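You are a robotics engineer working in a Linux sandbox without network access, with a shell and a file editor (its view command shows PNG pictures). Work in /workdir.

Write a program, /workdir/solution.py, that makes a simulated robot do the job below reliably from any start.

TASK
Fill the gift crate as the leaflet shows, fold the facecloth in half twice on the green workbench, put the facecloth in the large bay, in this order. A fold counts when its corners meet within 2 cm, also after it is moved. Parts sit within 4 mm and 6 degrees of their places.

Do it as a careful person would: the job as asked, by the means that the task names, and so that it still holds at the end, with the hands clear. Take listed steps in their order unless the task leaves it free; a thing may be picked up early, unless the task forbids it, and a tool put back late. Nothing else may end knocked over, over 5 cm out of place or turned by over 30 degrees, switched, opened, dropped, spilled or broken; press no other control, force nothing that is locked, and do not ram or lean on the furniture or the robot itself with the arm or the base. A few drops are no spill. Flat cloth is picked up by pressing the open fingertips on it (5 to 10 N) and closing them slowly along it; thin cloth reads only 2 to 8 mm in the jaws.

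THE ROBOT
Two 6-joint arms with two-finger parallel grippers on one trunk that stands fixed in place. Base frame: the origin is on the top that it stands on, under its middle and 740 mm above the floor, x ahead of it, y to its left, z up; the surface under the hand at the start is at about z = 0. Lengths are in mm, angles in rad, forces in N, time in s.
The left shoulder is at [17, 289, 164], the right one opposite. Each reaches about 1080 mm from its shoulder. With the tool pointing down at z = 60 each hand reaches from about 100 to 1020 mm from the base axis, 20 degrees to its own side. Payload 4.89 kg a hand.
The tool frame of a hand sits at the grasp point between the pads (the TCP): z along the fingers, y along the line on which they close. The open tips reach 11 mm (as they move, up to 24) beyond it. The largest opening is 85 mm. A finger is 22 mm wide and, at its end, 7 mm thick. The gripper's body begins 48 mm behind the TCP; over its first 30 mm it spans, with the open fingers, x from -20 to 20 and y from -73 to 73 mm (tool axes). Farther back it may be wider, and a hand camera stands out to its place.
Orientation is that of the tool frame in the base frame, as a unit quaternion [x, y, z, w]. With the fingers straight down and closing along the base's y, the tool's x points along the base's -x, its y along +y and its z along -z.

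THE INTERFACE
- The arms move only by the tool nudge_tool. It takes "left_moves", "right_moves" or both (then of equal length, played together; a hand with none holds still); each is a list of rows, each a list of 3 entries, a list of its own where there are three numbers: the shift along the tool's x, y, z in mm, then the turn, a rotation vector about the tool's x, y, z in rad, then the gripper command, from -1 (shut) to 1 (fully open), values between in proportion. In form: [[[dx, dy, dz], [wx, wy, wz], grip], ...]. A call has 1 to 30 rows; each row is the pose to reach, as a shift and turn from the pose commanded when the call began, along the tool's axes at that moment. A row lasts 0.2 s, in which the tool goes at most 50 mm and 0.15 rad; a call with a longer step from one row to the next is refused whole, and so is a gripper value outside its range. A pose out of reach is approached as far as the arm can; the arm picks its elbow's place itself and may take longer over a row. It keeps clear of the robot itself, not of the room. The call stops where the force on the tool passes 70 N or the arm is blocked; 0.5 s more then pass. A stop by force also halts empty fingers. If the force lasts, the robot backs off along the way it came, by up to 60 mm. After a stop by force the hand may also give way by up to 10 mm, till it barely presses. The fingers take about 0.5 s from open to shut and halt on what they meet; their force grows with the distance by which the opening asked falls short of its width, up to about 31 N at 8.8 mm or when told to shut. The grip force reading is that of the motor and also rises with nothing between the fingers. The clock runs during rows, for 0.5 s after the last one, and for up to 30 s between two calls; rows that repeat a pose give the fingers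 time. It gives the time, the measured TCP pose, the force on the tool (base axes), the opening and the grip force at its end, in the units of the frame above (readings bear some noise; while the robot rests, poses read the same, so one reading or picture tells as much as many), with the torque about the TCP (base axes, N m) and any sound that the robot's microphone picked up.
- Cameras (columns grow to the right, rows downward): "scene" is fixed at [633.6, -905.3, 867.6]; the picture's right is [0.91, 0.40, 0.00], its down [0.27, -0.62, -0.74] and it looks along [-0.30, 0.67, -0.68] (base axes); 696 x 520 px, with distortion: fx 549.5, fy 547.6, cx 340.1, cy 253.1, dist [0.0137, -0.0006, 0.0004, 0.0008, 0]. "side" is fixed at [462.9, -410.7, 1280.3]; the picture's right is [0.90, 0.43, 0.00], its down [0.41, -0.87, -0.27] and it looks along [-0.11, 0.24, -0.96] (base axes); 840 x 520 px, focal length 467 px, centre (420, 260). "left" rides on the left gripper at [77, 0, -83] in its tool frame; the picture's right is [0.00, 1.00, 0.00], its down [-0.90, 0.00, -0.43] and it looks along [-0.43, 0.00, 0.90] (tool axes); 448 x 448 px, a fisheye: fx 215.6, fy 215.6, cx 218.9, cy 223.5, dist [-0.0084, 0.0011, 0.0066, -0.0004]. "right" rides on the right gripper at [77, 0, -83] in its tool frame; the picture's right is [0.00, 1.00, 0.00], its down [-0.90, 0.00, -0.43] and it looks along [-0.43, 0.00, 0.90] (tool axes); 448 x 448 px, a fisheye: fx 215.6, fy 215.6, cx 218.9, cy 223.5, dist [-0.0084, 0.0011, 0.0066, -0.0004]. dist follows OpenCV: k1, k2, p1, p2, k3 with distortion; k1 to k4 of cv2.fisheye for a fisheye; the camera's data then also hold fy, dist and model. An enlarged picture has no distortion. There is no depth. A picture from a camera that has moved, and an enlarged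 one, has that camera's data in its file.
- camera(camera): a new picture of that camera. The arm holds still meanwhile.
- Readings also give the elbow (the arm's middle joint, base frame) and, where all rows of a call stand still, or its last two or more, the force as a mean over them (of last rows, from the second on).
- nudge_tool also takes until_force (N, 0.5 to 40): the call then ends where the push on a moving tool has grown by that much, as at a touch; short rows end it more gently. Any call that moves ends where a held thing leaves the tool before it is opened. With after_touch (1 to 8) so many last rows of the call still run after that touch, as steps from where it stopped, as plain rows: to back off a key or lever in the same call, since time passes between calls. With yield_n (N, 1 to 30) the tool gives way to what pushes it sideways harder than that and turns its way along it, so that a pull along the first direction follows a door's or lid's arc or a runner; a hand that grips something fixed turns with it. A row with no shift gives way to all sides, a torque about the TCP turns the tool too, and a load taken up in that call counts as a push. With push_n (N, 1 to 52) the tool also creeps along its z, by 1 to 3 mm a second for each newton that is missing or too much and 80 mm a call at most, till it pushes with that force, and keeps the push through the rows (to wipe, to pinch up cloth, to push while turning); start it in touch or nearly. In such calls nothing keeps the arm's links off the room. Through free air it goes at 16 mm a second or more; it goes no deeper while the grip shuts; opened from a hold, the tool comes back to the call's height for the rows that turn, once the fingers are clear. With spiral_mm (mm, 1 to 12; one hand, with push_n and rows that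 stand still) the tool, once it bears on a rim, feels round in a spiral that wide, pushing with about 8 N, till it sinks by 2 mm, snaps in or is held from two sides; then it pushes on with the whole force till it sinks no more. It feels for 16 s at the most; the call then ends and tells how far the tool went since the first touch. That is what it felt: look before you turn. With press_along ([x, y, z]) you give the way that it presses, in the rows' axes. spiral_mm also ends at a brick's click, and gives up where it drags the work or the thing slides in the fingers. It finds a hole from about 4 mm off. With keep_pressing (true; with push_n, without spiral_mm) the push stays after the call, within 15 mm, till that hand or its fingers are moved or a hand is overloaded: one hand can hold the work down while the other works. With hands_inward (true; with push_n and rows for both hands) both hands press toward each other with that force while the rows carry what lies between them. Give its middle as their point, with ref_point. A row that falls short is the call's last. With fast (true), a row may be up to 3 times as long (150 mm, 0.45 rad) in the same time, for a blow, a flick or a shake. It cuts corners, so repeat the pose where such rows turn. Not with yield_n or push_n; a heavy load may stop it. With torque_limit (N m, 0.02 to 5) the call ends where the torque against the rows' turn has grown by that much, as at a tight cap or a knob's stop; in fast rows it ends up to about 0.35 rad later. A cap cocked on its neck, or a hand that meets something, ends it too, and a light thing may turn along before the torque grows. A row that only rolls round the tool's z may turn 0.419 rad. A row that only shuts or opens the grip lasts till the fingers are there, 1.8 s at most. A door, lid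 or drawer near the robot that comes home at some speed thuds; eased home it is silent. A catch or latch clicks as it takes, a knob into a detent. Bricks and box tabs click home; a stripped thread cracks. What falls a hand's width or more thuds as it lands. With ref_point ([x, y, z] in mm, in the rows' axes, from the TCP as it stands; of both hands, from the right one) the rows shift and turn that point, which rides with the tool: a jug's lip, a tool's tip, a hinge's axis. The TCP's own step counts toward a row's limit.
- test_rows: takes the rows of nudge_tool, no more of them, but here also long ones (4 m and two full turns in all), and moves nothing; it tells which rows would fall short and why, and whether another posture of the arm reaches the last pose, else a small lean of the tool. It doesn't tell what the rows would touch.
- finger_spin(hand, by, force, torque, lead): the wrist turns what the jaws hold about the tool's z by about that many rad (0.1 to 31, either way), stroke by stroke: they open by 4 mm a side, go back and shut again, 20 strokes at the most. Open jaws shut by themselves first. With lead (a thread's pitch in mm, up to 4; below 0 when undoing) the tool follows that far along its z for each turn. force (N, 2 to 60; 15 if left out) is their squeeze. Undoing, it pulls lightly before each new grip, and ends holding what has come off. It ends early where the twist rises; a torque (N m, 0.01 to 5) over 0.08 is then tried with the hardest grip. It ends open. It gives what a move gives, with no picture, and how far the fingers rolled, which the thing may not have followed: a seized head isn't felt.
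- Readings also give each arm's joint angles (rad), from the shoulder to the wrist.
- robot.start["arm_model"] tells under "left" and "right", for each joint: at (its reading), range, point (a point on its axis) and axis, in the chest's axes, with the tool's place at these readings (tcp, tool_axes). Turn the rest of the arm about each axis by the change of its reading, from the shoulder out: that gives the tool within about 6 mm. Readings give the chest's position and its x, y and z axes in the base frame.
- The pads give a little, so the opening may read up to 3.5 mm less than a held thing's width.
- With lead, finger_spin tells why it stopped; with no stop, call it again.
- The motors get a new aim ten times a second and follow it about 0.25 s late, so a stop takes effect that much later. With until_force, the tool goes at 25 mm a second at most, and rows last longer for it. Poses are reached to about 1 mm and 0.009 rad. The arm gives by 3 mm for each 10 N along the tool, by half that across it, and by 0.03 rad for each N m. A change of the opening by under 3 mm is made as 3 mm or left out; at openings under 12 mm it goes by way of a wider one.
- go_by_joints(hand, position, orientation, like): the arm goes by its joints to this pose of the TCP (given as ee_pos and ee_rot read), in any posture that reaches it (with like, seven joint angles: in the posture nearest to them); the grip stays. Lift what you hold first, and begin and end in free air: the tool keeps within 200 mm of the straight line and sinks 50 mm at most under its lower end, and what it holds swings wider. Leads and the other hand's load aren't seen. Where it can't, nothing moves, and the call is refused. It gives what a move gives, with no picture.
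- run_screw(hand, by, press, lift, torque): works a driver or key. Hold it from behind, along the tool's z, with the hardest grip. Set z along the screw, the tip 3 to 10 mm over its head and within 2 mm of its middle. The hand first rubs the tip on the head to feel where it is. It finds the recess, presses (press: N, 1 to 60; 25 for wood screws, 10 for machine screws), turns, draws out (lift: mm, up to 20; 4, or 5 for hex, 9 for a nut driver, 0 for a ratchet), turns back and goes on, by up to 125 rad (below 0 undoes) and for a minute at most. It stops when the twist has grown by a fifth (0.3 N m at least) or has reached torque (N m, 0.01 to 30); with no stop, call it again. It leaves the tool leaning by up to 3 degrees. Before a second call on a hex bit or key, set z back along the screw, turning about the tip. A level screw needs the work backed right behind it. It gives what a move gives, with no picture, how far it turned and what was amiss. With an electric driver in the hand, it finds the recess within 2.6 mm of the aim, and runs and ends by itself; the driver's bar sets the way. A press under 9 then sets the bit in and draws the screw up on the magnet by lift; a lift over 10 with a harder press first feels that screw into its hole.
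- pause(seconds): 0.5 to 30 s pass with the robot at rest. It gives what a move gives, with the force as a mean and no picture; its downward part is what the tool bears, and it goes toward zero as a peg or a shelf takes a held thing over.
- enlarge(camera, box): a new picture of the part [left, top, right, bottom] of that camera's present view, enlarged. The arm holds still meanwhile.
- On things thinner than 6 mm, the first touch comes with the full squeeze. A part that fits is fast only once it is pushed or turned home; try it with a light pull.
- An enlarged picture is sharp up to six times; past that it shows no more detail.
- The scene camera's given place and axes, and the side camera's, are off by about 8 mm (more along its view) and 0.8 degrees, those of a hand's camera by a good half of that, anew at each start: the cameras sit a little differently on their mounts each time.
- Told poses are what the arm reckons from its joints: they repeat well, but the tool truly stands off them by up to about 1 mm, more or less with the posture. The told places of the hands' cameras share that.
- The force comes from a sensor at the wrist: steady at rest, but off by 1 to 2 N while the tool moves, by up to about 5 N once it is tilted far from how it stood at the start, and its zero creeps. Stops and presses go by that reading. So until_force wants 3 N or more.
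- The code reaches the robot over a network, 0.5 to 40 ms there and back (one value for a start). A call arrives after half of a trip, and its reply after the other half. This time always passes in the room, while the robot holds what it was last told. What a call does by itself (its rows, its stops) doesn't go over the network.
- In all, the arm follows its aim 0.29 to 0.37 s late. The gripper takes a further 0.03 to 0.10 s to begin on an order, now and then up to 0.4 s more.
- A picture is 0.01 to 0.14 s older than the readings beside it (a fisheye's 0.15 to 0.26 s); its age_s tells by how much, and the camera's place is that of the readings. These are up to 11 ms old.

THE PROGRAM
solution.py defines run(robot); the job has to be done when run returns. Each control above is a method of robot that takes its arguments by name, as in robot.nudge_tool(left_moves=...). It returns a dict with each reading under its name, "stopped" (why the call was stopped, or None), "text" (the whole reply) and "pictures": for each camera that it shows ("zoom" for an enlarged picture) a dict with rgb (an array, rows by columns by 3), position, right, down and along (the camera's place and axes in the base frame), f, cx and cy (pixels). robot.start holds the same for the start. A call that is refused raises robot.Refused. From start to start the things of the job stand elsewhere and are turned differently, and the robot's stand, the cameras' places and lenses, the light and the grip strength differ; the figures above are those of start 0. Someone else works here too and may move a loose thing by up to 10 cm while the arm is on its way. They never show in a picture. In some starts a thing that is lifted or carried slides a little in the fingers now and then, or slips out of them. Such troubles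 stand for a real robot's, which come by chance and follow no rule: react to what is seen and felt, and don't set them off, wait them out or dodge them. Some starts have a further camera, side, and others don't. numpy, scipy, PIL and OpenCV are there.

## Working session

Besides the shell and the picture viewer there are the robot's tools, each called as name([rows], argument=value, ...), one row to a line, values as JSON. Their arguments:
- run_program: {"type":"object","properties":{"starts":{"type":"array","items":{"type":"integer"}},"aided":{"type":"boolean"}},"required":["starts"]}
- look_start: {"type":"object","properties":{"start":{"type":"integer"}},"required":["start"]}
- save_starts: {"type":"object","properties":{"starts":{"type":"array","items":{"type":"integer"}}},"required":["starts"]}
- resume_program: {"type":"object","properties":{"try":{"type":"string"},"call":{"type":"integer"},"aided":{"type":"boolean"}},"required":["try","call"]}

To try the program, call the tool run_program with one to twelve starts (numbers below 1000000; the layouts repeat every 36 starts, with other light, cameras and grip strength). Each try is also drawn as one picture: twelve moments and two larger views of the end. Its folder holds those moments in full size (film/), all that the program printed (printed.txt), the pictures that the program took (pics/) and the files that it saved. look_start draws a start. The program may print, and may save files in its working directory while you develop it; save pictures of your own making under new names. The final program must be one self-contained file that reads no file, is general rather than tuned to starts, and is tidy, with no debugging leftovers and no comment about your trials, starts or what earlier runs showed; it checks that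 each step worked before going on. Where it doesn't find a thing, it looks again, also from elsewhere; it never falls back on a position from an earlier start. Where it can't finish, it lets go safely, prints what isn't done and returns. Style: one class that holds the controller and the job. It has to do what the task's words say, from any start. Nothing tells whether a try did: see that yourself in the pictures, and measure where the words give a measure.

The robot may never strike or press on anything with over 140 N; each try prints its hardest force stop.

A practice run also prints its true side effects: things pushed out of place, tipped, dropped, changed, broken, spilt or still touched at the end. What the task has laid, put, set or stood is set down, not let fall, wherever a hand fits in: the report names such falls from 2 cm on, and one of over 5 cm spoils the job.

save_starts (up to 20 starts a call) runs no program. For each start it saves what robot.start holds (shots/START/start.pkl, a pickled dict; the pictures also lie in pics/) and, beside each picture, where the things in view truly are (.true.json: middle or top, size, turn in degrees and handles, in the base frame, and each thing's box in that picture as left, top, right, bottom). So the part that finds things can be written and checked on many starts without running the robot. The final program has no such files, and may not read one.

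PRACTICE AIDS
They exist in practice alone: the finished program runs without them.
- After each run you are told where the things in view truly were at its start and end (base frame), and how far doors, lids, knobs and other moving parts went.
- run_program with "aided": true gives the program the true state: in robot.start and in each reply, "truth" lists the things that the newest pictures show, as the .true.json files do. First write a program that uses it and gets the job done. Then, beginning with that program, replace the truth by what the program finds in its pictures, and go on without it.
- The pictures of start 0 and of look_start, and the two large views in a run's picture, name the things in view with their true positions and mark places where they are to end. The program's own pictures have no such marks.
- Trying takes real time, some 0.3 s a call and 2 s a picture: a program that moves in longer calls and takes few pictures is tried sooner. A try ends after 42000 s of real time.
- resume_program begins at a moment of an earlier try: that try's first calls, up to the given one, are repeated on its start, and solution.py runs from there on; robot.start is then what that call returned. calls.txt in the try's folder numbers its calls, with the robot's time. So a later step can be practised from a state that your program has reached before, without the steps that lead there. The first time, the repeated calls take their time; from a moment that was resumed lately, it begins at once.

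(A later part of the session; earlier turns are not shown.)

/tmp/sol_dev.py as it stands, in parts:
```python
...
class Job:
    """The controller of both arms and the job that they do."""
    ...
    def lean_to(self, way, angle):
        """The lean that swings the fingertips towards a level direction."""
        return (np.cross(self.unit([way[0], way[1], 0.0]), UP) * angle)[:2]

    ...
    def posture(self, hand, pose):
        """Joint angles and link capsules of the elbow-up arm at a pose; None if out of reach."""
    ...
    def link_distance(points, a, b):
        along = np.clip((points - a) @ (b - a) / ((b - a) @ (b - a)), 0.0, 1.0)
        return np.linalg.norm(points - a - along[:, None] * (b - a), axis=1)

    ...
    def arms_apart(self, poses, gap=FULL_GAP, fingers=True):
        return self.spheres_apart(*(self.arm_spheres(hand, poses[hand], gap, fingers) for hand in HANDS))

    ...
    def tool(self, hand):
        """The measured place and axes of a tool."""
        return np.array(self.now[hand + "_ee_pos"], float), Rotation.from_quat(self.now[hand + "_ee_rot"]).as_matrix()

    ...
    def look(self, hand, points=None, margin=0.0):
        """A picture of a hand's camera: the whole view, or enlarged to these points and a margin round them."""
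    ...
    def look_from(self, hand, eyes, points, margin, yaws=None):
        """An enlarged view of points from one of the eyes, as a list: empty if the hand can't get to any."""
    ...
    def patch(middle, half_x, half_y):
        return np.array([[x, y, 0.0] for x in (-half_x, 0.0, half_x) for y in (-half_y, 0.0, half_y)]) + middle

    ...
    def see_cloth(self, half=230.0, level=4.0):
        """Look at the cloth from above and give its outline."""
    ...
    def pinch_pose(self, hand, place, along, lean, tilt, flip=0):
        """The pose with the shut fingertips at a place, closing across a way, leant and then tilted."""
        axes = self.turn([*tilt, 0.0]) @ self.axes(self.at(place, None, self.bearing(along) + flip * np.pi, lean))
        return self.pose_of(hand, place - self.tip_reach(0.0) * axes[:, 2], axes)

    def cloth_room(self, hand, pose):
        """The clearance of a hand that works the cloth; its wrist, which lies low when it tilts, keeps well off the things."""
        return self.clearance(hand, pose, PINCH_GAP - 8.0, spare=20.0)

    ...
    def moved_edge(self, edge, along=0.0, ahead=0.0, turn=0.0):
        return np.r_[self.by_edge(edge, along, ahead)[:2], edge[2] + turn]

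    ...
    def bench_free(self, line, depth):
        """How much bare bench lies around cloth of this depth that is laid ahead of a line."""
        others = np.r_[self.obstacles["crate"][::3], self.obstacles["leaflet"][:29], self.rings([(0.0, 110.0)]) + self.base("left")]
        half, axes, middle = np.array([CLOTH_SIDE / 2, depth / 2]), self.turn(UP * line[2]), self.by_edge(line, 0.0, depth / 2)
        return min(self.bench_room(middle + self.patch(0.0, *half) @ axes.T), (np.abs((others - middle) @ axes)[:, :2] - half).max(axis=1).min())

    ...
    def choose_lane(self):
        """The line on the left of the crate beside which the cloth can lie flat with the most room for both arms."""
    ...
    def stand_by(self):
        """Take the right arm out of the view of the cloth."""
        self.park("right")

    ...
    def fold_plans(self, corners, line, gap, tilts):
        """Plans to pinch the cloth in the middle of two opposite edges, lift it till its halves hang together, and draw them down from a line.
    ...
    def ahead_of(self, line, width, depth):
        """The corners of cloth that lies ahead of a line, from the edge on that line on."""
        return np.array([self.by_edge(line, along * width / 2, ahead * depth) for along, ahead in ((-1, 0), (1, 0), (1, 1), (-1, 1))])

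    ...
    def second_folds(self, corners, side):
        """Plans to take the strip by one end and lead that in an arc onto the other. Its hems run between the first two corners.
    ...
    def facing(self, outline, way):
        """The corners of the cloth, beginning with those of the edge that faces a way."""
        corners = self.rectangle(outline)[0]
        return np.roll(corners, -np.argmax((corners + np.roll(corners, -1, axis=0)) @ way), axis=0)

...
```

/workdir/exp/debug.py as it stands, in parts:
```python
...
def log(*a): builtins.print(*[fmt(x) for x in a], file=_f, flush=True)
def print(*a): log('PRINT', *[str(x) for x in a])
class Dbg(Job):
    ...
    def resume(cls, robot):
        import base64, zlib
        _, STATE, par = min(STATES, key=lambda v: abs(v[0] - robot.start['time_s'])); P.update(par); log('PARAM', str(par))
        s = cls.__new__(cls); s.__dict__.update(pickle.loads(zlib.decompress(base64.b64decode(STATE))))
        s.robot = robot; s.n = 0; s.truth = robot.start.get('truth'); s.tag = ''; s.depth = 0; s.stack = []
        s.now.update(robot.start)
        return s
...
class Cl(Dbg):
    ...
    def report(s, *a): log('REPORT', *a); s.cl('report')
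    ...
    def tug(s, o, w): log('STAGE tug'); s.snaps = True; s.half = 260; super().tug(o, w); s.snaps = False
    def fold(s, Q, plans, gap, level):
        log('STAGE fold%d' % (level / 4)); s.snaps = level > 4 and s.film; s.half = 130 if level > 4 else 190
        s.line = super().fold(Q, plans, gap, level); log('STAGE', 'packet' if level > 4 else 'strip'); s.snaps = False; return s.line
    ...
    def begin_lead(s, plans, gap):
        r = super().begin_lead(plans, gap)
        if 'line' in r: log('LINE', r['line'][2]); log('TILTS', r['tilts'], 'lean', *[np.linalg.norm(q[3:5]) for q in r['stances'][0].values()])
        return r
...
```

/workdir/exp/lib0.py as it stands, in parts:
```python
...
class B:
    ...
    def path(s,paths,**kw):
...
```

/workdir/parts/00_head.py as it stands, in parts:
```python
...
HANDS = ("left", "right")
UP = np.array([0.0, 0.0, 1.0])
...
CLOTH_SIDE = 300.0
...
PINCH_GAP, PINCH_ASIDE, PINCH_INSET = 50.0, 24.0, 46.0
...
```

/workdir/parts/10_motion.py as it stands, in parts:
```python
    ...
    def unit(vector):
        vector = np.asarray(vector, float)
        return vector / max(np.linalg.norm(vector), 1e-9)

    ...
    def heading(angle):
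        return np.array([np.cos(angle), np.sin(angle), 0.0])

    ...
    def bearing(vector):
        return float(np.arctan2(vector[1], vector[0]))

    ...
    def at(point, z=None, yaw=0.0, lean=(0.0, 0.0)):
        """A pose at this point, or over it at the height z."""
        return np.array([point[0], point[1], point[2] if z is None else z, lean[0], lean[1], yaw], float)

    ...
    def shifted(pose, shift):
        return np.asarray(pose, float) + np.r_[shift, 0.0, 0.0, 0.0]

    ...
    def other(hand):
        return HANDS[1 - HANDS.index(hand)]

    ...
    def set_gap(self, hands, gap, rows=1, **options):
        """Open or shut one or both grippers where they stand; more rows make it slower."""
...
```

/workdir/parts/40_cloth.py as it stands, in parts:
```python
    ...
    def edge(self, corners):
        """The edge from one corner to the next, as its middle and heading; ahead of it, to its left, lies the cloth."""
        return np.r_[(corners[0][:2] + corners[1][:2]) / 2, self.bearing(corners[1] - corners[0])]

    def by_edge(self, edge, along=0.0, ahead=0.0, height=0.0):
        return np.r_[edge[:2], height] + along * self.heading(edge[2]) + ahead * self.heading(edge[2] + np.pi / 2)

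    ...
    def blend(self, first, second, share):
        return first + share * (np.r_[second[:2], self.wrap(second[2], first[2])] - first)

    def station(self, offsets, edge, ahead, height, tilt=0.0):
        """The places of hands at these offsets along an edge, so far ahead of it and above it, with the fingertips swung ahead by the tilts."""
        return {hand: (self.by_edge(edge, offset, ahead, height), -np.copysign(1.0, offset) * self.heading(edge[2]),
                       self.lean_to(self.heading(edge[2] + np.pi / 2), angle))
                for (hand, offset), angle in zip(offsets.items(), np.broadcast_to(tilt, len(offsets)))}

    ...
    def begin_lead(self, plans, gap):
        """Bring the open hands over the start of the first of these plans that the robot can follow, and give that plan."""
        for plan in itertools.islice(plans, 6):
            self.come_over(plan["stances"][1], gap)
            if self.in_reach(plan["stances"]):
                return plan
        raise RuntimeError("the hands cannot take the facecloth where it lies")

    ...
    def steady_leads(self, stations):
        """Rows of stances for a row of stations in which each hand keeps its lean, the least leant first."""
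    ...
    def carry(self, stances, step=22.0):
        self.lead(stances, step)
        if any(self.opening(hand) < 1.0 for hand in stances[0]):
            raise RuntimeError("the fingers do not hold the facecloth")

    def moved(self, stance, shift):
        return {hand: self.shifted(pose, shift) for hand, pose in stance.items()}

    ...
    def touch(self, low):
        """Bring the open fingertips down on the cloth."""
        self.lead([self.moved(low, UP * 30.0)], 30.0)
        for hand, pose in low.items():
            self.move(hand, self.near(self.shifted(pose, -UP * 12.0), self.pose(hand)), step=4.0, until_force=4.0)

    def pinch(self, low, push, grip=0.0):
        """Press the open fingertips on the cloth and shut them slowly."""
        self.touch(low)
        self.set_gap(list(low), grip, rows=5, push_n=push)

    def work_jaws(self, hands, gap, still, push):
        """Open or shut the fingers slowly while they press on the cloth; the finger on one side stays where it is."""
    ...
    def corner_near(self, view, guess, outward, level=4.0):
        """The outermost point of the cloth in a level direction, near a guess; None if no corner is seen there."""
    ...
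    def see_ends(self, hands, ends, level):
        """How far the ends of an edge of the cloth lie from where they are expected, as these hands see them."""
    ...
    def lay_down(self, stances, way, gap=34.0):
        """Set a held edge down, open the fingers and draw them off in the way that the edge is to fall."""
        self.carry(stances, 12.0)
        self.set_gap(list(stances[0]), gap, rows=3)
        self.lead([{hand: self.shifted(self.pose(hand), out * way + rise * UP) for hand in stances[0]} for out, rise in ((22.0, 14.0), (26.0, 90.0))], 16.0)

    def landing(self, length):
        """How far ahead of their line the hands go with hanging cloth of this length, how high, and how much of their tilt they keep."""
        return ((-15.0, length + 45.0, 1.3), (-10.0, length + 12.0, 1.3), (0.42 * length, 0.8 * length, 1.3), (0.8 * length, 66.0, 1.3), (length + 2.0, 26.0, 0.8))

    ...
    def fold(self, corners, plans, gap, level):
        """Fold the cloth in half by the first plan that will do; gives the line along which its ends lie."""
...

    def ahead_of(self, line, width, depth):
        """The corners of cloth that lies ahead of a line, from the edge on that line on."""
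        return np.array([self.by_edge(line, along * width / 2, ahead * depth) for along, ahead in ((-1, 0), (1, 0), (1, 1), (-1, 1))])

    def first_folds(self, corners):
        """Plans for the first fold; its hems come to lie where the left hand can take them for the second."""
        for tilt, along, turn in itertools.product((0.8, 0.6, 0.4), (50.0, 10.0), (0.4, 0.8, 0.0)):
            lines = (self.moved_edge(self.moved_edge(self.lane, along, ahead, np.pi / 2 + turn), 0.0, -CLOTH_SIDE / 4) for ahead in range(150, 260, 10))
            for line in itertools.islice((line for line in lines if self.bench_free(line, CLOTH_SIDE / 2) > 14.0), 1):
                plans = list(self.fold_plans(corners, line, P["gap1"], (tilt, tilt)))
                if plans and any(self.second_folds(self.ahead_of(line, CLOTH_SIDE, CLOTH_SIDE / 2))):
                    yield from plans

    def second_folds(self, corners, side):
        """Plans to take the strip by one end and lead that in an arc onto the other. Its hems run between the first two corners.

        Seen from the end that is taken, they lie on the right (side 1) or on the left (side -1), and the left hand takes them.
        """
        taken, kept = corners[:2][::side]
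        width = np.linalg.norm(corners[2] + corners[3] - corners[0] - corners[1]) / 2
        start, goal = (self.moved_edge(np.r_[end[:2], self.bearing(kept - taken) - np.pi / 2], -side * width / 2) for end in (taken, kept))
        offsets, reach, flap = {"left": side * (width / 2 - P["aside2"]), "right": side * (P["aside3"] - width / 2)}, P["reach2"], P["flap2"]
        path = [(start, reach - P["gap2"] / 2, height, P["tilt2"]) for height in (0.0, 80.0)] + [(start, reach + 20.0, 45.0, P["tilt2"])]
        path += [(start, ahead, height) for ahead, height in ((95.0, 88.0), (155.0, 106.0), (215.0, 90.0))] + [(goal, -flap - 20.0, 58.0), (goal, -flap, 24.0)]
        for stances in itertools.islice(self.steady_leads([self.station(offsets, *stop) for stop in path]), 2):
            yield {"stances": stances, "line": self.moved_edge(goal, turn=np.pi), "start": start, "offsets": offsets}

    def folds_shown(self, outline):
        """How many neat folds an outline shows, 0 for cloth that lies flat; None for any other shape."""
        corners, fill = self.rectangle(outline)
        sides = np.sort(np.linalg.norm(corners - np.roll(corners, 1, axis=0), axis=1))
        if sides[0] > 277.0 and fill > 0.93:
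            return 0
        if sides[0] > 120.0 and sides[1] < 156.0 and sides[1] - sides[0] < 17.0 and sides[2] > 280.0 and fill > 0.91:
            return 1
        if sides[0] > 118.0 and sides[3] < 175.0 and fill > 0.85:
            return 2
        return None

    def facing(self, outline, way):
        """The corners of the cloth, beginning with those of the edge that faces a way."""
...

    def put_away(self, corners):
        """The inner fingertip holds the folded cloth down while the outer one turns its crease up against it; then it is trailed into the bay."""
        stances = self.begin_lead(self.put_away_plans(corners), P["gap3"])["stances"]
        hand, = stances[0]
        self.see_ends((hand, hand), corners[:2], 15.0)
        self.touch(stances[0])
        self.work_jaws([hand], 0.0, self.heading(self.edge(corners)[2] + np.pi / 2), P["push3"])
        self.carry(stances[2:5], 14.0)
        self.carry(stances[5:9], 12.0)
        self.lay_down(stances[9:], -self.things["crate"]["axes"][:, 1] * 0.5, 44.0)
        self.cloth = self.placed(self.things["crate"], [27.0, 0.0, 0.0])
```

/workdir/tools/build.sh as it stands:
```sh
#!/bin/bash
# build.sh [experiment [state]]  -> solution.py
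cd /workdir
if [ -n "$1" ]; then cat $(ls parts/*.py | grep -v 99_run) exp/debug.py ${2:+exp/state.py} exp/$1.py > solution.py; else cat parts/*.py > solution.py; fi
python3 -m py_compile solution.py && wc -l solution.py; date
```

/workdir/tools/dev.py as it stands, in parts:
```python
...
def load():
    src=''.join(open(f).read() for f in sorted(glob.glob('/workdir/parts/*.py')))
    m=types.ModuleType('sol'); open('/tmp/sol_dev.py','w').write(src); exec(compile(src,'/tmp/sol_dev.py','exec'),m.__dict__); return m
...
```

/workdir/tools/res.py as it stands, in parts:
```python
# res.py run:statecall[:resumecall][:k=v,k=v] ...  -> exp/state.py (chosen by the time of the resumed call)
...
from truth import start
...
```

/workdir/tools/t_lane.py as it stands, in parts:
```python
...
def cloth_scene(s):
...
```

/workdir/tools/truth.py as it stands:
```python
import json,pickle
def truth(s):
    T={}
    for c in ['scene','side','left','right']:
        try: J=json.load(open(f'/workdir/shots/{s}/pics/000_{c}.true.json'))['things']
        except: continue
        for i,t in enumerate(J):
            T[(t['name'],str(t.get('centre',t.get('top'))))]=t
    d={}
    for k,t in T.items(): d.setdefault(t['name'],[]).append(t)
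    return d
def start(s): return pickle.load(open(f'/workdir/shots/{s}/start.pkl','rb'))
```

View /workdir/view/a.png

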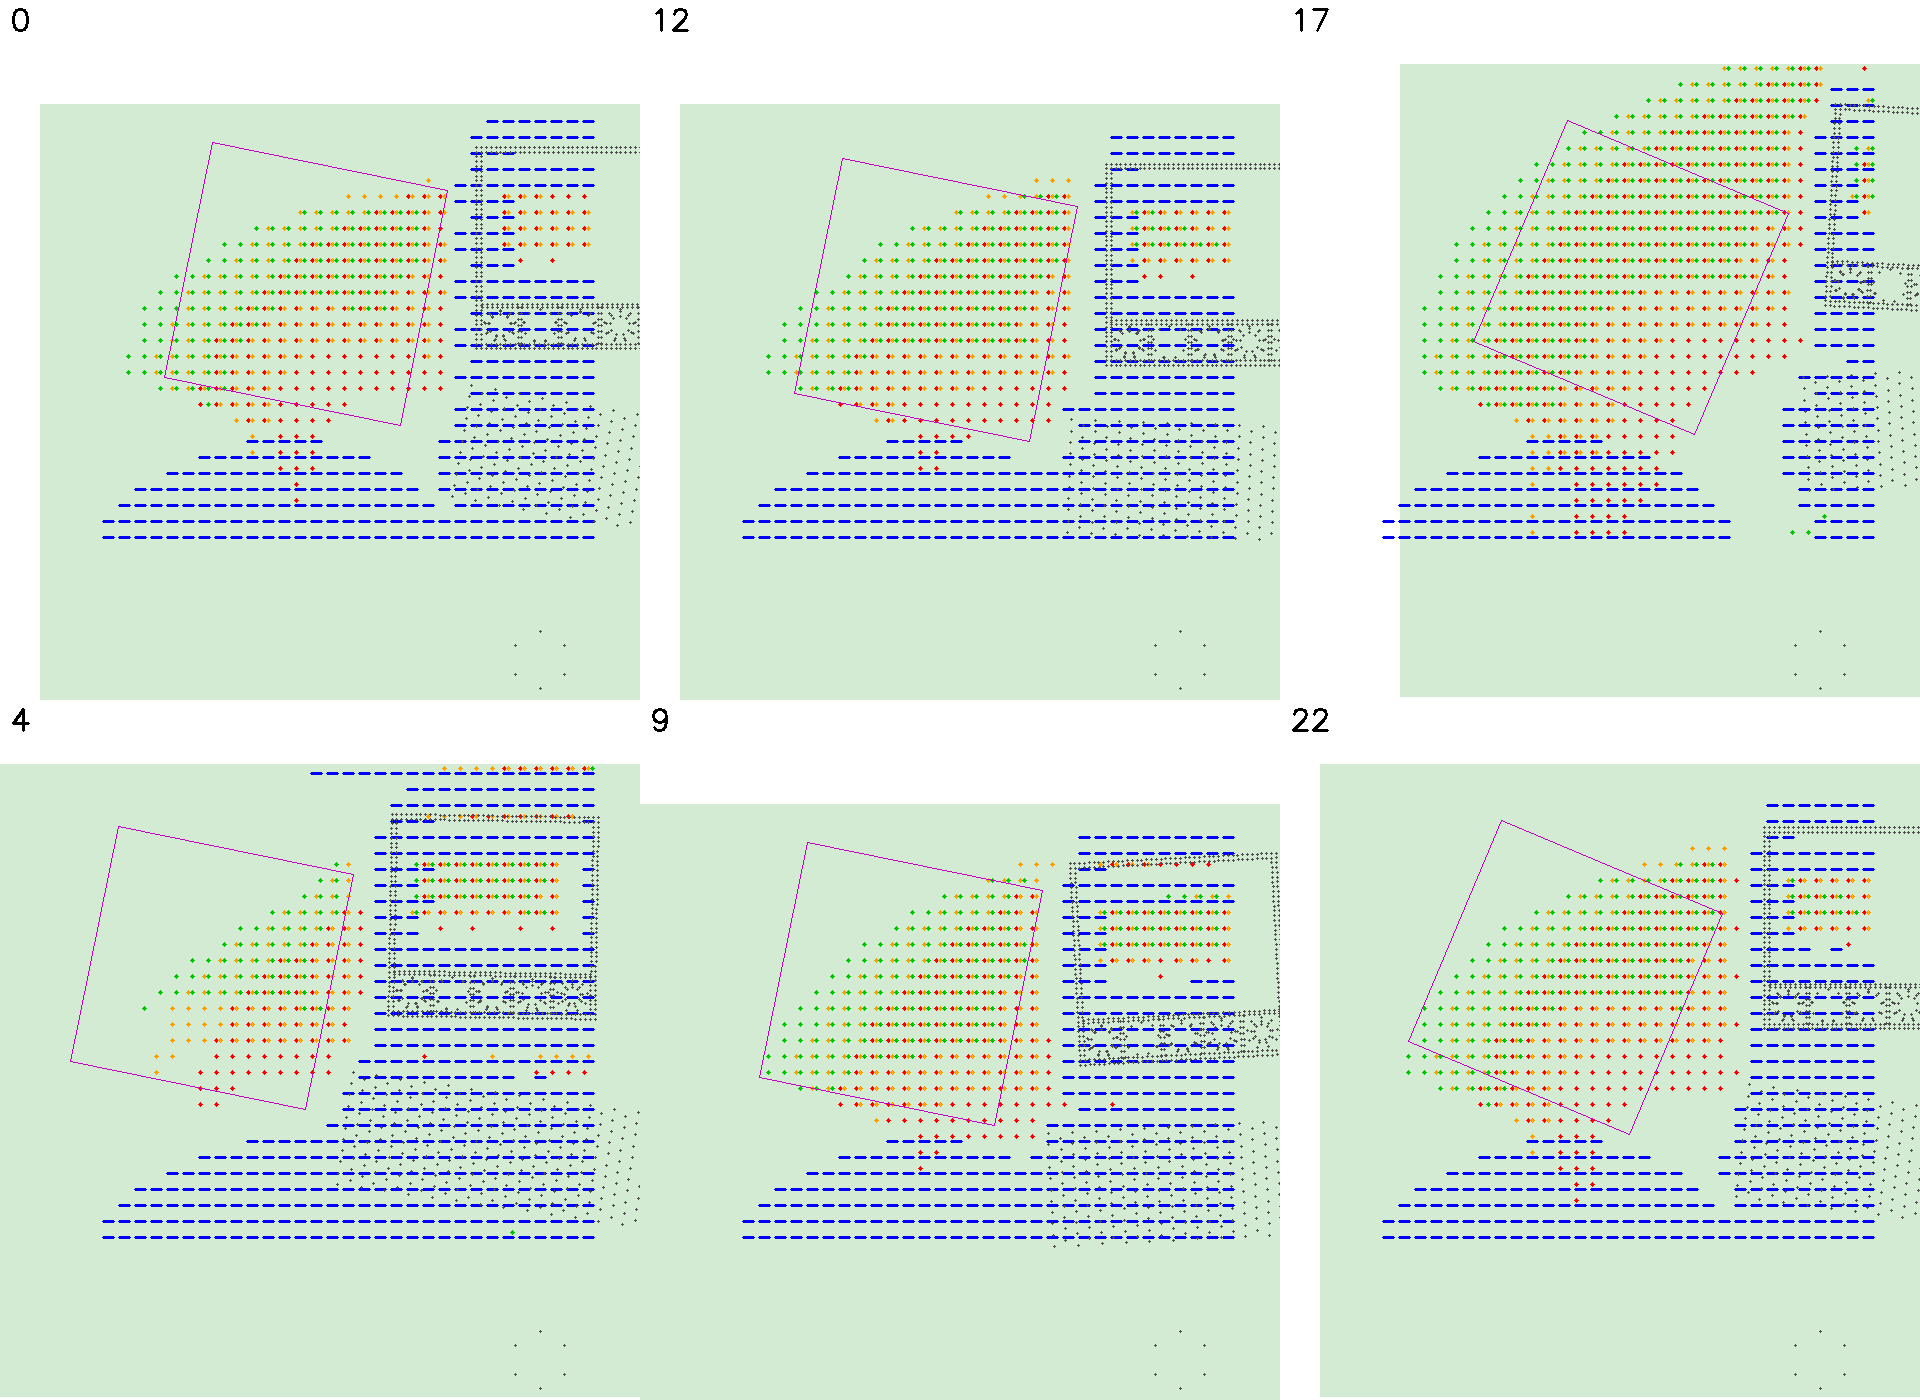

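```bash
cd /workdir/tools; cat > t_k.py <<'EOF'
from t_lane import *
import pickle,os,itertools
for s in map(int,sys.argv[1:]):
    j=cloth_scene(s)
    if j is None: continue
    t0=time.time(); j.lane=pickle.load(open('/tmp/lane%d.pkl'%s,'rb')) if os.path.exists('/tmp/lane%d.pkl'%s) else j.choose_lane(); out=[]
    F=np.roll(j.ahead_of(j.lane,300,300),-2,0); cy=j.things['crate']['place'][1]
    print(s,j.lane.round(1),round(cy))
    for h in (1.8,2.1,2.4,2.7,3.0):
        row=[]
        for x in (390,420,450,480):
          for y in (260,290,320,350):
            line=j.moved_edge(np.array([x,cy+y,h]),0,-75)
            if j.bench_free(line,150)<10: continue
            Q=j.ahead_of(line,300,143)
            sides=[sd for sd in (1,-1) if any(j.second_folds(Q,sd))]
            if not sides: continue
            tilt=next((t for t in (0.8,0.6,0.4,0.01) if any(j.fold_plans(F,line,64,(t,t)))),-1)
            row.append('%d,%d%s%.1f'%(x,y,''.join('+' if sd>0 else '-' for sd in sides),tilt))
        print('  h',h,*row,flush=True)
EOF
(OMP_NUM_THREADS=1 timeout 560 python3 t_k.py 0 4 17 > /tmp/a.txt &  OMP_NUM_THREADS=1 timeout 560 python3 t_k.py 12 9 22 > /tmp/b.txt; wait); cat /tmp/a.txt /tmp/b.txt
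```

```text
0 [440.  145.   -0.2] -50
  h 1.8
  h 2.1
  h 2.4 480,350+0.6
  h 2.7
  h 3.0
4 [460.  263.   -0.2] 58
  h 1.8
  h 2.1
  h 2.4
  h 2.7
  h 3.0
17 [420.   98.   -0.4] -142
  h 1.8 450,320-0.0 450,350-0.0 480,320-0.0 480,350-0.0
  h 2.1 450,350+0.4 480,320-0.4 480,350+0.4
  h 2.4 390,350+-1.0 420,350+-1.0 450,320+-1.0 450,350+-1.0 480,320+--1.0 480,350+-1.0
  h 2.7 390,290+0.0 390,320+-1.0 390,350+-1.0 420,290+-1.0 420,320+-1.0 420,350+-1.0 450,290+--1.0 450,320+0.4 450,350+0.4 480,290+--1.0 480,320+-0.4 480,350+-0.6
  h 3.0 420,290+0.0 420,320+0.4 420,350+0.6 450,260+0.0 450,290+0.4 450,320+0.6 450,350+0.8 480,260+0.0 480,290+0.4 480,320+0.8 480,350+0.8
12 [420.  158.   -0.2] -37
  h 1.8
  h 2.1
  h 2.4 480,350+0.6
  h 2.7 420,290+-1.0
  h 3.0
9 [440.  202.   -0.2] 2
  h 1.8
  h 2.1
  h 2.4
  h 2.7 450,320+-1.0
  h 3.0
22 [420.  180.   -0.4] -60
  h 1.8
  h 2.1
  h 2.4 450,320+-1.0 450,350+-1.0 480,350+-1.0
  h 2.7 420,290+-1.0 420,320+-1.0 450,290+-1.0 450,320+-1.0 450,350+-1.0
  h 3.0
```

```bash
cd /workdir/tools; cat > t_k3.py <<'EOF'
from t_lane import *
import pickle,os,itertools
s=int(sys.argv[1]); j=cloth_scene(s); cy=j.things['crate']['place'][1]
def probe(stations):
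    o={}
    for hand in S.HANDS:
        for lean in (0,.15,.3,.45,.6):
            for flip in (0,1):
                poses=[j.pinch_pose(hand,p,a,j.lean_to(a,lean),t,flip) for p,a,t in (st[hand] for st in stations)]
                r=[j.cloth_room(hand,q) for q in poses]; o[hand,lean,flip]=poses
                print(' ',hand[0],lean,flip,'min %d@%d'%(min(r),np.argmin(r)),'JUMP' if np.abs(np.diff(poses,axis=0)[:,5]).max()>np.pi else '',end=';')
        print()
    for l,r in ((.3,.3),(.45,.15),(.6,0),(.45,.3),(.6,.15)):
        print('  apart',l,r,[(lambda v:'%d@%d'%(min(v),np.argmin(v)))([j.arms_apart({'left':a,'right':b},50.) for a,b in zip(o['left',l,f],o['right',r,g])]) for f in (0,1) for g in (0,1)])
    return iter(())
j.steady_leads=probe
for x,y,h in eval(sys.argv[2]):
    line=j.moved_edge(np.array([x,cy+y,h]),0,-75); Q=j.ahead_of(line,300,143); print(x,y,h,'free',j.bench_free(line,150))
    for sd in (1,): list(j.second_folds(Q,sd))
EOF
python3 t_k3.py 12 "[(450,290,2.4),(450,320,2.4)]"; python3 t_k3.py 4 "[(480,290,2.4)]"
```

```text
450 290 2.4 free 4.4679824322925015
  l 0 0 min 34@0 ;  l 0 1 min 34@0 ;  l 0.15 0 min 30@0 ;  l 0.15 1 min 30@0 ;  l 0.3 0 min 26@0 ;  l 0.3 1 min 26@0 ;  l 0.45 0 min 21@0 ;  l 0.45 1 min 21@0 ;  l 0.6 0 min 15@0 ;  l 0.6 1 min 15@0 ;
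  r 0 0 min -4@0 ;  r 0 1 min -1000@3 JUMP;  r 0.15 0 min -5@0 ;  r 0.15 1 min -1000@3 JUMP;  r 0.3 0 min -13@7 ;  r 0.3 1 min -1000@3 JUMP;  r 0.45 0 min -46@7 ;  r 0.45 1 min -1000@2 JUMP;  r 0.6 0 min -59@7 ;  r 0.6 1 min -1000@0 JUMP;
  apart 0.3 0.3 ['49@7', '29@2', '29@2', '-35@2']
  apart 0.45 0.15 ['46@7', '28@5', '31@0', '-31@5']
  apart 0.6 0 ['41@7', '27@5', '32@0', '-20@5']
  apart 0.45 0.3 ['39@7', '39@7', '39@7', '-14@2']
  apart 0.6 0.15 ['40@7', '40@7', '40@7', '-10@5']
450 320 2.4 free 24.731877848827054
  l 0 0 min 34@0 ;  l 0 1 min 34@0 ;  l 0.15 0 min 30@0 ;  l 0.15 1 min 30@0 ;  l 0.3 0 min 26@0 ;  l 0.3 1 min 26@0 ;  l 0.45 0 min 21@0 ;  l 0.45 1 min 21@0 ;  l 0.6 0 min 15@0 ;  l 0.6 1 min 15@0 ;
  r 0 0 min 0@0 ;  r 0 1 min -1000@3 JUMP;  r 0.15 0 min -3@0 ;  r 0.15 1 min -1000@3 JUMP;  r 0.3 0 min -8@0 ;  r 0.3 1 min -1000@2 JUMP;  r 0.45 0 min -37@7 ;  r 0.45 1 min -1000@2 JUMP;  r 0.6 0 min -59@7 ;  r 0.6 1 min -1000@0 JUMP;
  apart 0.3 0.3 ['29@7', '29@7', '29@7', '-35@0']
  apart 0.45 0.15 ['25@7', '25@7', '25@7', '-31@7']
  apart 0.6 0 ['24@7', '24@7', '24@7', '-20@5']
  apart 0.45 0.3 ['21@7', '21@7', '21@7', '-14@0']
  apart 0.6 0.15 ['20@7', '20@7', '20@7', '-10@5']
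480 290 2.4 free 4.154727747682088
  l 0 0 min 34@0 ;  l 0 1 min 34@0 ;  l 0.15 0 min 26@0 ;  l 0.15 1 min 26@0 ;  l 0.3 0 min 17@0 ;  l 0.3 1 min 17@0 ;  l 0.45 0 min 7@0 ;  l 0.45 1 min 7@0 ;  l 0.6 0 min 0@0 ;  l 0.6 1 min 0@0 ;
  r 0 0 min -5@0 ;  r 0 1 min -1000@2 JUMP;  r 0.15 0 min -5@0 ;  r 0.15 1 min -1000@2 JUMP;  r 0.3 0 min -39@7 ;  r 0.3 1 min -1000@0 JUMP;  r 0.45 0 min -60@7 ;  r 0.45 1 min -1000@0 JUMP;  r 0.6 0 min -61@6 ;  r 0.6 1 min -1000@0 JUMP;
  apart 0.3 0.3 ['8@7', '8@7', '8@7', '-35@5']
  apart 0.45 0.15 ['13@7', '13@7', '13@7', '-31@5']
  apart 0.6 0 ['19@7', '19@7', '19@7', '-20@5']
  apart 0.45 0.3 ['3@7', '3@7', '3@7', '-14@5']
  apart 0.6 0.15 ['5@7', '5@7', '5@7', '-10@5']
```

```bash
cd /workdir/tools; cat > t_k3.py <<'EOF'
from t_lane import *
import pickle,os,itertools
s=int(sys.argv[1]); j=cloth_scene(s); cy=j.things['crate']['place'][1]
def why(hand,q):
    P=j.posture(hand,q)
    if P is None: return 'reach'
    best=(j.cloth_room(hand,q)+.01,'box')
    for n,cl in j.obstacles.items():
        for k,(a,b,r) in enumerate(P['links']):
            best=min(best,(j.link_distance(cl,a,b).min()-r-(20 if k>2 else 0),n[:4]+str(k)))
    return '%d%s'%best
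def probe(stations):
    for hand in ('right',):
        for lean in (0,.15,.3):
            for flip in (0,1):
                poses=[j.pinch_pose(hand,p,a,j.lean_to(a,lean),t,flip) for p,a,t in (st[hand] for st in stations)]
                if np.abs(np.diff(poses,axis=0)[:,5]).max()<np.pi: print(' ',hand[0],lean,flip,*[why(hand,q) for q in poses[:1]+poses[4:5]+poses[-1:]],end=';')
    print()
    return iter(())
j.steady_leads=probe
for x,y,h in eval(sys.argv[2]):
    line=j.moved_edge(np.array([x,cy+y,h]),0,-75); Q=j.ahead_of(line,300,143); print(x,y,h,'free %d'%j.bench_free(line,150))
    for sd in (1,-1): list(j.second_folds(Q,sd))
EOF
python3 t_k3.py 12 "[(450,320,2.4),(450,300,2.7),(470,280,3.0)]"; python3 t_k3.py 4 "[(480,310,2.4),(480,280,2.7),(480,250,3.0)]"; grep -n "def note" -A30 ../parts/30_scene.py | head -60
```

```text
450 320 2.4 free 24
480 310 2.4 free 18
21:    def note(self, name, thing):
22-        """Remember where a thing is, or with None that it is there no more."""
23-        if thing is None:
24-            self.things.pop(name, None)
25-            self.obstacles.pop(name, None)
26-            return
27-        self.things[name] = thing
28-        self.obstacles[name] = self.placed(thing, self.surface(thing["kind"]))
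29-        if name == "crate":
30-            for step in self.seated:
31-                self.obstacles[step] = self.placed(self.goal(step), self.surface(step[0]))
32-
33-    def goal(self, step, lift=0.0):
34-        """A part at its place in the crate, or so much above it."""
35-        kind, x, y, yaw = step
36-        half_height = DIVIDERS[kind][2] if kind in DIVIDERS else BOTTLES[kind][4] / 2
37-        crate = self.things["crate"]
38-        return self.thing(kind, self.placed(crate, [x, y, CRATE_FLOOR + half_height + lift]), crate["axes"] @ self.turn(UP * yaw))
39-
40-    @staticmethod
41-    def patch(middle, half_x, half_y):
42-        return np.array([[x, y, 0.0] for x in (-half_x, 0.0, half_x) for y in (-half_y, 0.0, half_y)]) + middle
43-
44-    def levelled(self, thing):
45-        """A crate or leaflet set flat on the bench."""
46-        return dict(thing, place=thing["place"] * [1.0, 1.0, 0.0], axes=self.turn(UP * self.bearing(thing["axes"][:, 0])))
47-
48-    def rim(self):
49-        return self.placed(self.things["crate"], self.patch(UP * CRATE_RIM, *CRATE_HALF[:2]))
50-
51-    def widen_bench(self, view):Traceback (most recent call last):
  File "/workdir/tools/t_k3.py", line 23, in <module>
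    for sd in (1,-1): list(j.second_folds(Q,sd))
                      ~~~~^^^^^^^^^^^^^^^^^^^^^^
  File "/tmp/sol_dev.py", line 1896, in second_folds
    for stances in itertools.islice(self.steady_leads([self.station(offsets, *stop) for stop in path]), 2):
                                    ~~~~~~~~~~~~~~~~~^^^^^^^^^^^^^^^^^^^^^^^^^^^^^^^^^^^^^^^^^^^^^^^^^
  File "/workdir/tools/t_k3.py", line 17, in probe
    if np.abs(np.diff(poses,axis=0)[:,5]).max()<np.pi: print(' ',hand[0],lean,flip,*[why(hand,q) for q in poses[:1]+poses[4:5]+poses[-1:]],end=';')
                                                                                     ~~~^^^^^^^^
  File "/workdir/tools/t_k3.py", line 10, in why
    best=min(best,(j.link_distance(cl,a,b).min()-r-(20 if k>2 else 0),n[:4]+str(k)))
                                                                      ~~~~~^~~~~~~
TypeError: can only concatenate tuple (not "str") to tuple
Traceback (most recent call last):
  File "/workdir/tools/t_k3.py", line 23, in <module>
    for sd in (1,-1): list(j.second_folds(Q,sd))
                      ~~~~^^^^^^^^^^^^^^^^^^^^^^
  File "/tmp/sol_dev.py", line 1896, in second_folds
    for stances in itertools.islice(self.steady_leads([self.station(offsets, *stop) for stop in path]), 2):
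                                    ~~~~~~~~~~~~~~~~~^^^^^^^^^^^^^^^^^^^^^^^^^^^^^^^^^^^^^^^^^^^^^^^^^
  File "/workdir/tools/t_k3.py", line 17, in probe
    if np.abs(np.diff(poses,axis=0)[:,5]).max()<np.pi: print(' ',hand[0],lean,flip,*[why(hand,q) for q in poses[:1]+poses[4:5]+poses[-1:]],end=';')
                                                                                     ~~~^^^^^^^^
  File "/workdir/tools/t_k3.py", line 10, in why
    best=min(best,(j.link_distance(cl,a,b).min()-r-(20 if k>2 else 0),n[:4]+str(k)))
                                                                      ~~~~~^~~~~~~
TypeError: can only concatenate tuple (not "str") to tuple
```

```bash
cd /workdir/tools; sed -i 's/n\[:4\]+str(k)/("".join(map(str,n)))[:4]+str(k)/' t_k3.py; python3 t_k3.py 12 "[(450,320,2.4),(450,300,2.7),(470,280,3.0)]"; python3 t_k3.py 4 "[(480,310,2.4),(480,280,2.7),(480,250,3.0)]"; python3 - <<'EOF'
import sys; sys.path.insert(0,'/workdir/tools')
from truth import truth
import numpy as np
for s in range(36):
    T=truth(s); k=[n for n in T if 'leaflet' in n]; c=[n for n in T if 'crate' in n]
    print(s, [np.round(T[n][0].get('centre',T[n][0].get('top'))[:2]).astype(int).tolist() for n in c[:1]+k], end=' | ' if s%4<3 else '\n')
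EOF
```

```text
450 320 2.4 free 24
  r 0 0 0box 67leaf0 18mast2;  r 0.15 0 -3box 71mast2 22mast2;  r 0.3 0 -8box 75mast2 1leaf5;
  r 0 0 -17mast2 66leaf0 33leaf0;  r 0.15 0 -12mast2 75mast2 19blue7;  r 0.3 0 -16mast2 78mast2 -1blue7;
450 300 2.7 free 30
  r 0 0 -9leaf0 68leaf0 35mast2;  r 0 1 -9leaf0 68leaf0 reach;  r 0.15 0 0leaf0 75leaf0 15leaf5;  r 0.15 1 0leaf0 75leaf0 reach;  r 0.3 0 2leaf0 79leaf0 -8leaf5;  r 0.3 1 2leaf0 79leaf0 reach;
  r 0 0 6mast2 66leaf0 21leaf0;  r 0.15 0 -26leaf5 73leaf0 27leaf0;  r 0.15 1 reach 73leaf0 27leaf0;  r 0.3 0 -57leaf4 77leaf0 30leaf0;  r 0.3 1 reach 77leaf0 30leaf0;
470 280 3.0 free 53
  r 0 0 -40leaf0 60leaf0 47leaf7;  r 0 1 -40leaf0 60leaf0 53leaf5;  r 0.15 0 -29leaf0 65leaf0 39leaf5;  r 0.15 1 -29leaf0 65leaf0 39leaf5;  r 0.3 0 -23leaf0 65leaf0 24leaf5;  r 0.3 1 -23leaf0 65leaf0 24leaf5;
  r 0 0 -30leaf4 57leaf0 1leaf0;  r 0 1 -30leaf4 57leaf0 1leaf0;  r 0.15 0 -43leaf5 61leaf0 7leaf0;  r 0.15 1 -43leaf5 61leaf0 7leaf0;  r 0.3 0 -55leaf5 62leaf0 8leaf0;  r 0.3 1 -55leaf5 62leaf0 8leaf0;
480 310 2.4 free 18
  r 0 0 -4box 39leaf0 12leaf2;  r 0.15 0 -6box 54mast2 6leaf5;  r 0.3 0 -15blue7 53mast2 -34leaf5;
  r 0 0 reach 38leaf0 15leaf0;  r 0.15 0 -20mast2 58mast2 4blue7;  r 0.3 0 -28mast2 57mast2 -11blue7;
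480 280 2.7 free 16
  r 0 0 -32leaf0 52leaf0 -2leaf7;  r 0 1 -32leaf0 52leaf0 reach;  r 0.15 0 -8leaf0 71mast2 -21leaf7;  r 0.15 1 -8leaf0 71mast2 reach;  r 0.3 0 -9box 75mast2 -38leaf7;  r 0.3 1 -9box 75mast2 reach;
  r 0 0 -29leaf5 49leaf0 0leaf0;  r 0.15 0 -61leaf4 70leaf0 19leaf0;  r 0.15 1 reach 70leaf0 19leaf0;  r 0.3 0 -57leaf4 76blue7 18blue7;  r 0.3 1 reach 79mast2 21box;
480 250 3.0 free 15
  r 0 0 reach 61leaf0 9leaf7;  r 0 1 reach 61leaf0 15leaf6;  r 0.15 0 -39leaf0 76leaf0 3leaf7;  r 0.15 1 -39leaf0 76leaf0 4leaf6;  r 0.3 0 -20leaf0 69blue7 -5box;  r 0.3 1 -20leaf0 83box -5box;
  r 0 0 -59leaf5 57leaf0 -14leaf0;  r 0 1 -59leaf5 57leaf0 -14leaf0;  r 0.15 0 -59leaf5 72leaf0 3leaf0;  r 0.15 1 -59leaf5 72leaf0 3leaf0;  r 0.3 0 -60leaf5 69blue7 14leaf0;  r 0.3 1 -60leaf5 81leaf0 14leaf0;
0 [[515, -50], [212, -105]] | 1 [[558, 6], [236, -42]] | 2 [[516, -31], [189, -76]] | 3 [[559, -109], [222, -118]]
4 [[554, 58], [235, 39]] | 5 [[563, 11]] | 6 [[504, -104]] | 7 [[570, 10]]
8 [[563, -36], [212, -115]] | 9 [[501, 2], [198, -50]] | 10 [[568, -4], [227, -20]] | 11 [[510, -93], [188, -118]]
12 [[494, -37], [197, -71]] | 13 [[569, 7]] | 14 [[510, -41], [190, -69]] | 15 [[551, 16], [222, -44]]
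16 [[566, -22], [225, -65]] | 17 [[562, -142], [268, -194]] | 18 [[561, 7], [236, -32]] | 19 [[561, -7], [251, -19]]
20 [[507, -56]] | 21 [[496, -58]] | 22 [[540, -60], [223, -109]] | 23 [[490, 40], [185, -14]]
24 [[540, -10], [238, -45]] | 25 [[511, -44], [189, -101]] | 26 [[550, -95], [249, -118]] | 27 [[566, 8]]
28 [[540, -10], [232, -50]] | 29 [[556, -88], [221, -127]] | 30 [[490, -110], [194, -136]] | 31 [[571, 11], [217, -9]]
32 [[565, 8]] | 33 [[564, -85], [239, -128]] | 34 [[550, -16], [247, -46]] | 35 [[540, -4], [212, -55]]
```

```bash
cd /workdir; cat > /tmp/edit.py <<'EOF'
import re
p='/workdir/parts/40_cloth.py'; s=open(p).read()
a=s.index('    def landing(self, length):'); b=s.index('    def folds_shown(')
new='''    def ahead_of(self, line, width, depth):
        """The corners of cloth that lies ahead of a line, from the edge on that line on."""
        return np.array([self.by_edge(line, along * width / 2, ahead * depth) for along, ahead in ((-1, 0), (1, 0), (1, 1), (-1, 1))])

    def first_folds(self, corners, line):
        """Plans to pinch the cloth in the middle of two opposite edges, lift it till its halves hang together, and draw them down from a line.

        The left hand takes the edge between the first two corners. Layers shift against each other by as much as they are bent:
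        the pinch lies off the middle to allow for that in this fold, and askew to allow for it in the next.
        """
        middles = (corners[2] + corners[3]) / 2, (corners[0] + corners[1]) / 2
        half, length, tilt = np.linalg.norm(middles[1] - middles[0]) / 2, CLOTH_SIDE / 2 - P["gap1"] / 2 + 5.0, -P["tilt1"]
        crease, offsets = self.moved_edge(self.edge(middles), 0.0, P["aim1"]), {"left": half - PINCH_ASIDE, "right": PINCH_ASIDE - half}
        path = [(crease, 0.0, 0.0), (crease, 0.0, 90.0), (crease, 0.0, length + 35.0), (self.blend(crease, line, 0.5), 0.0, length + 45.0, tilt / 2),
                (line, -15.0, length + 45.0, tilt), (line, -10.0, length + 12.0, tilt), (line, 0.42 * length, 0.8 * length, tilt),
                (line, 0.8 * length, 66.0, tilt), (line, length + 2.0, 26.0, tilt)]
        for stances in itertools.islice(self.steady_leads([self.station(offsets, *stop) for stop in path]), 2):
            yield {"stances": stances, "line": line}

    def first_fold(self, corners, plans):
        """Fold the flat cloth to a strip; gives the line along which its hems lie."""
        plan, low = self.begin_lead(plans, P["gap1"]), {}
        stances = plan["stances"]
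        for hand, ends in zip(HANDS, (corners[:2], corners[2:])):
            pose = self.shifted(stances[0][hand], self.see_ends((hand, hand), ends, 4.0))
            low[hand] = self.at(pose, None, pose[5] - P["shift"] / (P["gap1"] + 7.0), pose[3:5])
        self.pinch(low, 7.0)
        self.carry([self.moved(low, UP * 90.0)], 16.0)
        self.carry(stances[2:5], 16.0)
        self.carry(stances[5:8], 14.0)
        self.lay_down(stances[8:], self.heading(plan["line"][2] + np.pi / 2))
        self.cloth = self.by_edge(plan["line"], 0.0, CLOTH_SIDE / 4)
        return plan["line"]

    def second_folds(self, corners):
        """Plans to take the strip by one end and lead that in an arc onto the other. Its hems run from the first corner to the second."""
        width = np.linalg.norm(corners[2] + corners[3] - corners[0] - corners[1]) / 2
        start, goal = (self.moved_edge(np.r_[end[:2], self.bearing(corners[1] - corners[0]) - np.pi / 2], -width / 2) for end in corners[:2])
        offsets, reach, flap = {"left": width / 2 - P["aside2"], "right": P["aside3"] - width / 2}, P["reach2"], P["flap2"]
        path = [(start, reach - P["gap2"] / 2, height, P["tilt2"]) for height in (0.0, 80.0)] + [(start, reach + 20.0, 45.0, P["tilt2"])]
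        path += [(start, ahead, height) for ahead, height in ((95.0, 88.0), (155.0, 106.0), (215.0, 90.0))] + [(goal, -flap - 20.0, 58.0), (goal, -flap, 24.0)]
        for stances in itertools.islice(self.steady_leads([self.station(offsets, *stop) for stop in path]), 2):
            yield {"stances": stances, "line": self.moved_edge(goal, turn=np.pi)}

    def close_corner(self, corners, number, level):
        """A corner of the cloth, seen from close above."""
        outward = sum(self.unit(corners[number] - corners[(number + step) % 4]) for step in (1, -1))
        eyes = [corners[number] + out * outward + UP * height for height in (210.0, 260.0) for out in (0.0, 30.0, -30.0)]
        views = self.look_from("left", eyes, self.patch(corners[number], 60.0, 60.0), 0.0)
        corner = self.corner_near(views[0], corners[number], outward, level) if views else None
        if corner is None or np.linalg.norm(corner - corners[number]) > 25.0:
            self.cloth = None
            raise RuntimeError("the facecloth does not lie as it did")
        return corner

    def second_fold(self, corners):
        """Fold the strip in half; gives the line along which its ends lie."""
        corners = np.array([self.close_corner(corners, number, 8.0) for number in (1, 0)][::-1] + list(corners[2:]))
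        self.report("hem", corners[:2], np.linalg.norm(corners[1] - corners[0]))
        plan, way = self.begin_lead(self.second_folds(corners), P["gap2"]), self.unit(corners[1] - corners[0])
        stances = plan["stances"]
        self.touch(stances[0])
        self.work_jaws(HANDS, 0.0, way, P["push2"])
        self.carry(stances[2:4], 16.0)
        self.carry(stances[4:7], 16.0)
        self.lay_down(stances[7:], way)
        self.cloth = self.by_edge(plan["line"], 0.0, CLOTH_SIDE / 4)
        return plan["line"]

'''
s=s[:a]+new+s[b:]
s=s.replace('''    def pinch(self, low, push, grip=0.0):''','''    def pinch(self, low, push):''').replace("self.set_gap(list(low), grip, rows=5, push_n=push)","self.set_gap(list(low), 0.0, rows=5, push_n=push)")
open(p,'w').write(s)
p='/workdir/parts/00_head.py'; s=open(p).read()
s=re.sub(r'P = dict\(.*\)','P = dict(gap1=50.0, aim1=-7.1, tilt1=0.2, shift=12.0, aside2=24.0, aside3=22.0, reach2=36.0, flap2=44.0, gap2=50.0, push2=7.0, tilt2=0.25, reach3=62.0, tilt3=0.26, gap3=78.0, push3=16.0)',s)
open(p,'w').write(s)
p='/workdir/exp/debug.py'; s=open(p).read()
a=s.index('    def fold(s, Q, plans'); b=s.index('    def put_away(s')
s=s[:a]+'''    def first_fold(s, Q, plans):
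        log('STAGE fold1'); s.snaps = s.film > 1; s.half = 190
        s.line = super().first_fold(Q, plans); log('STAGE strip'); s.snaps = False; return s.line
    def second_fold(s, Q):
        log('STAGE fold2'); s.snaps = s.film; s.half = 130
        s.line = super().second_fold(Q); log('STAGE packet'); s.snaps = False; return s.line
'''+s[b:]
s=s.replace("log('TILTS', r['tilts'], 'lean',","log('LEAN',")
open(p,'w').write(s)
EOF
python3 /tmp/edit.py; grep -n "def at" -A8 parts/10_motion.py; grep -n "def look_from" -A32 parts/*.py | cut -d- -f3- ; for r in 040_start17 042_start17 042_start11 042_start29 040_start29; do echo $r; grep -B3 "STAGE fold1" runs/$r/log.txt | cut -c1-170; done
```

```text
26:    def at(point, z=None, yaw=0.0, lean=(0.0, 0.0)):
27-        """A pose at this point, or over it at the height z."""
28-        return np.array([point[0], point[1], point[2] if z is None else z, lean[0], lean[1], yaw], float)
29-
30-    @staticmethod
31-    def shifted(pose, shift):
32-        return np.asarray(pose, float) + np.r_[shift, 0.0, 0.0, 0.0]
33-
34-    def near(self, pose, other):
parts/20_camera.py:108:    def look_from(self, hand, eyes, points, margin, yaws=None):
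        """An enlarged view of points from one of the eyes, as a list: empty if the hand can't get to any."""
        pose = self.vantage(hand, eyes, points, yaws)
        if pose is None:
            return []
        try:
            self.travel(hand, pose, gap=FULL_GAP)
        except RuntimeError:
            return []
        return [self.look(hand, points, margin)]
040_start17
CLOTH see v17 call 75 t 161.3 [[562,45,4],[673,315,6],[408,433,3],[293,158,3]] 1.0 14.0
RECT [[408.0, 432.0], [293.0, 159.0], [559.0, 45.0], [672.0, 314.0]] [296.29, 289.6, 292.17, 289.13] 0.98 0.97
STAGE flat
STAGE fold1
042_start17
  lead 97 [427.0, 388.3, 132.9, 0.0, -0.0, -1.97] [0.0, -0.1, -0.3] 51.9 [331.7, 162.3, 134.4, -0.0, 0.0, 1.17] [0.1, 0.2, 0.0] 52.3
CLOTH see v25 call 100 t 241.1 [[543,39,3],[665,310,7],[393,427,3],[277,158,3]] 1.0 8.0
RECT [[279.0, 160.0], [544.0, 41.0], [667.0, 309.0], [397.0, 428.0]] [291.01, 294.73, 294.98, 292.83] 0.98 0.98
STAGE fold1
042_start11
  lead 96 [350.4, 411.0, 132.6, -0.0, 0.0, -1.78] [-0.1, -0.1, -0.7] 52.0 [300.4, 166.6, 132.9, 0.0, 0.0, 1.37] [0.3, 0.0, -0.9] 52.0
CLOTH see v24 call 99 t 246.5 [[538,92,3],[597,384,5],[306,441,3],[274,161,3]] 1.0 14.0
RECT [[258.0, 154.0], [537.0, 94.0], [596.0, 384.0], [306.0, 442.0]] [284.51, 295.22, 295.4, 291.86] 0.97 0.98
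STAGE fold1
042_start29
  lead 116 [579.4, 374.0, 133.7, 0.01, 0.01, -1.77] [-0.2, -0.3, 0.0] 52.1 [528.0, 118.8, 134.3, -0.0, 0.0, 1.37] [0.1, 0.1, -0.4] 52.1
CLOTH see v26 call 119 t 285.5 [[286,146,3],[577,95,3],[625,382,3],[344,438,3]] 1.0 14.0
RECT [[345.0, 435.0], [289.0, 145.0], [576.0, 93.0], [626.0, 380.0]] [295.51, 292.17, 290.81, 286.58] 0.97 0.97
STAGE fold1
040_start29
CLOTH see v19 call 125 t 271.0 [[510,109,3],[624,375,4],[339,437,3],[279,147,3]] 0.97 24.0
RECT [[342.0, 437.0], [280.0, 149.0], [533.0, 93.0], [626.0, 373.0]] [294.07, 259.0, 294.27, 290.95] 0.95 0.94
STAGE flat
STAGE fold1
```

```bash
cd /workdir; cat > exp/c18.py <<'EOF'

class Ex(Cl):
    def snap(s, tag):
        if s.snaps:
            super().snap(tag); h = 'left'; p, A = s.tool(h)
            if s.half < 150: v = Job.look(s, h, [p + 10 * A[:, 2], p + 70 * A[:, 2]], 45.0); cv2.imwrite('hand%02d_%s.jpg' % (s.k, tag), v['rgb'][:, :, ::-1])
def run(robot):
    s = Ex.resume(robot); s.film = 2
    try:
        s.stand_by(); o = s.see_cloth(); cy = s.things['crate']['place'][1]
        if s.area > 0.8:
            Q = s.facing(o, s.heading(s.lane[2] + np.pi / 2))
            lines = (s.moved_edge(np.array([x, cy + y, h]), 0, -75) for h in (2.7, 3.0, 2.4) for x in (450, 480, 420) for y in (320, 350, 290))
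            s.first_fold(Q, (p for l in lines if s.bench_free(l, 150) > 14 and any(s.second_folds(s.ahead_of(l, 310, 143))) for p in s.first_folds(Q, l)))
            s.stand_by(); o = s.see_cloth(level=8.0)
        else: log('LINE', s.line[2]); log('STAGE strip'); s.cl('see')
        if not P.get('stop'):
            s.second_fold(s.facing(o, -s.heading(s.line[2] + np.pi / 2))); s.snaps = True; s.snap('end'); s.cl('see')
    except Exception: log(traceback.format_exc())
    log('END', s.calls, s.now['time_s'])
EOF
python3 tools/res.py 040_start17:75; tools/build.sh c18 state; cat > tools/k.sh <<'EOF'
#!/bin/bash
# terse log of a run
grep -v "^ *STOP.*as was a\|CLOTH report\|^REPORT ends" /workdir/runs/$1*/log.txt -h | sed 's/CLOTH snap//; s/v[0-9]* call \([0-9]*\) t [0-9.]*/c\1/; s/, /,/g' | awk '{if($1=="lead"||$1=="jaws"||$1=="shut"){ if(NF>6 && $3!~/^\[\[/) {print "   ",$1,$5,$8; next}}; print}' | cut -c1-${2:-200}
EOF
chmod +x tools/k.sh
```

```text
2148 solution.py
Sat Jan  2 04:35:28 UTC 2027
```

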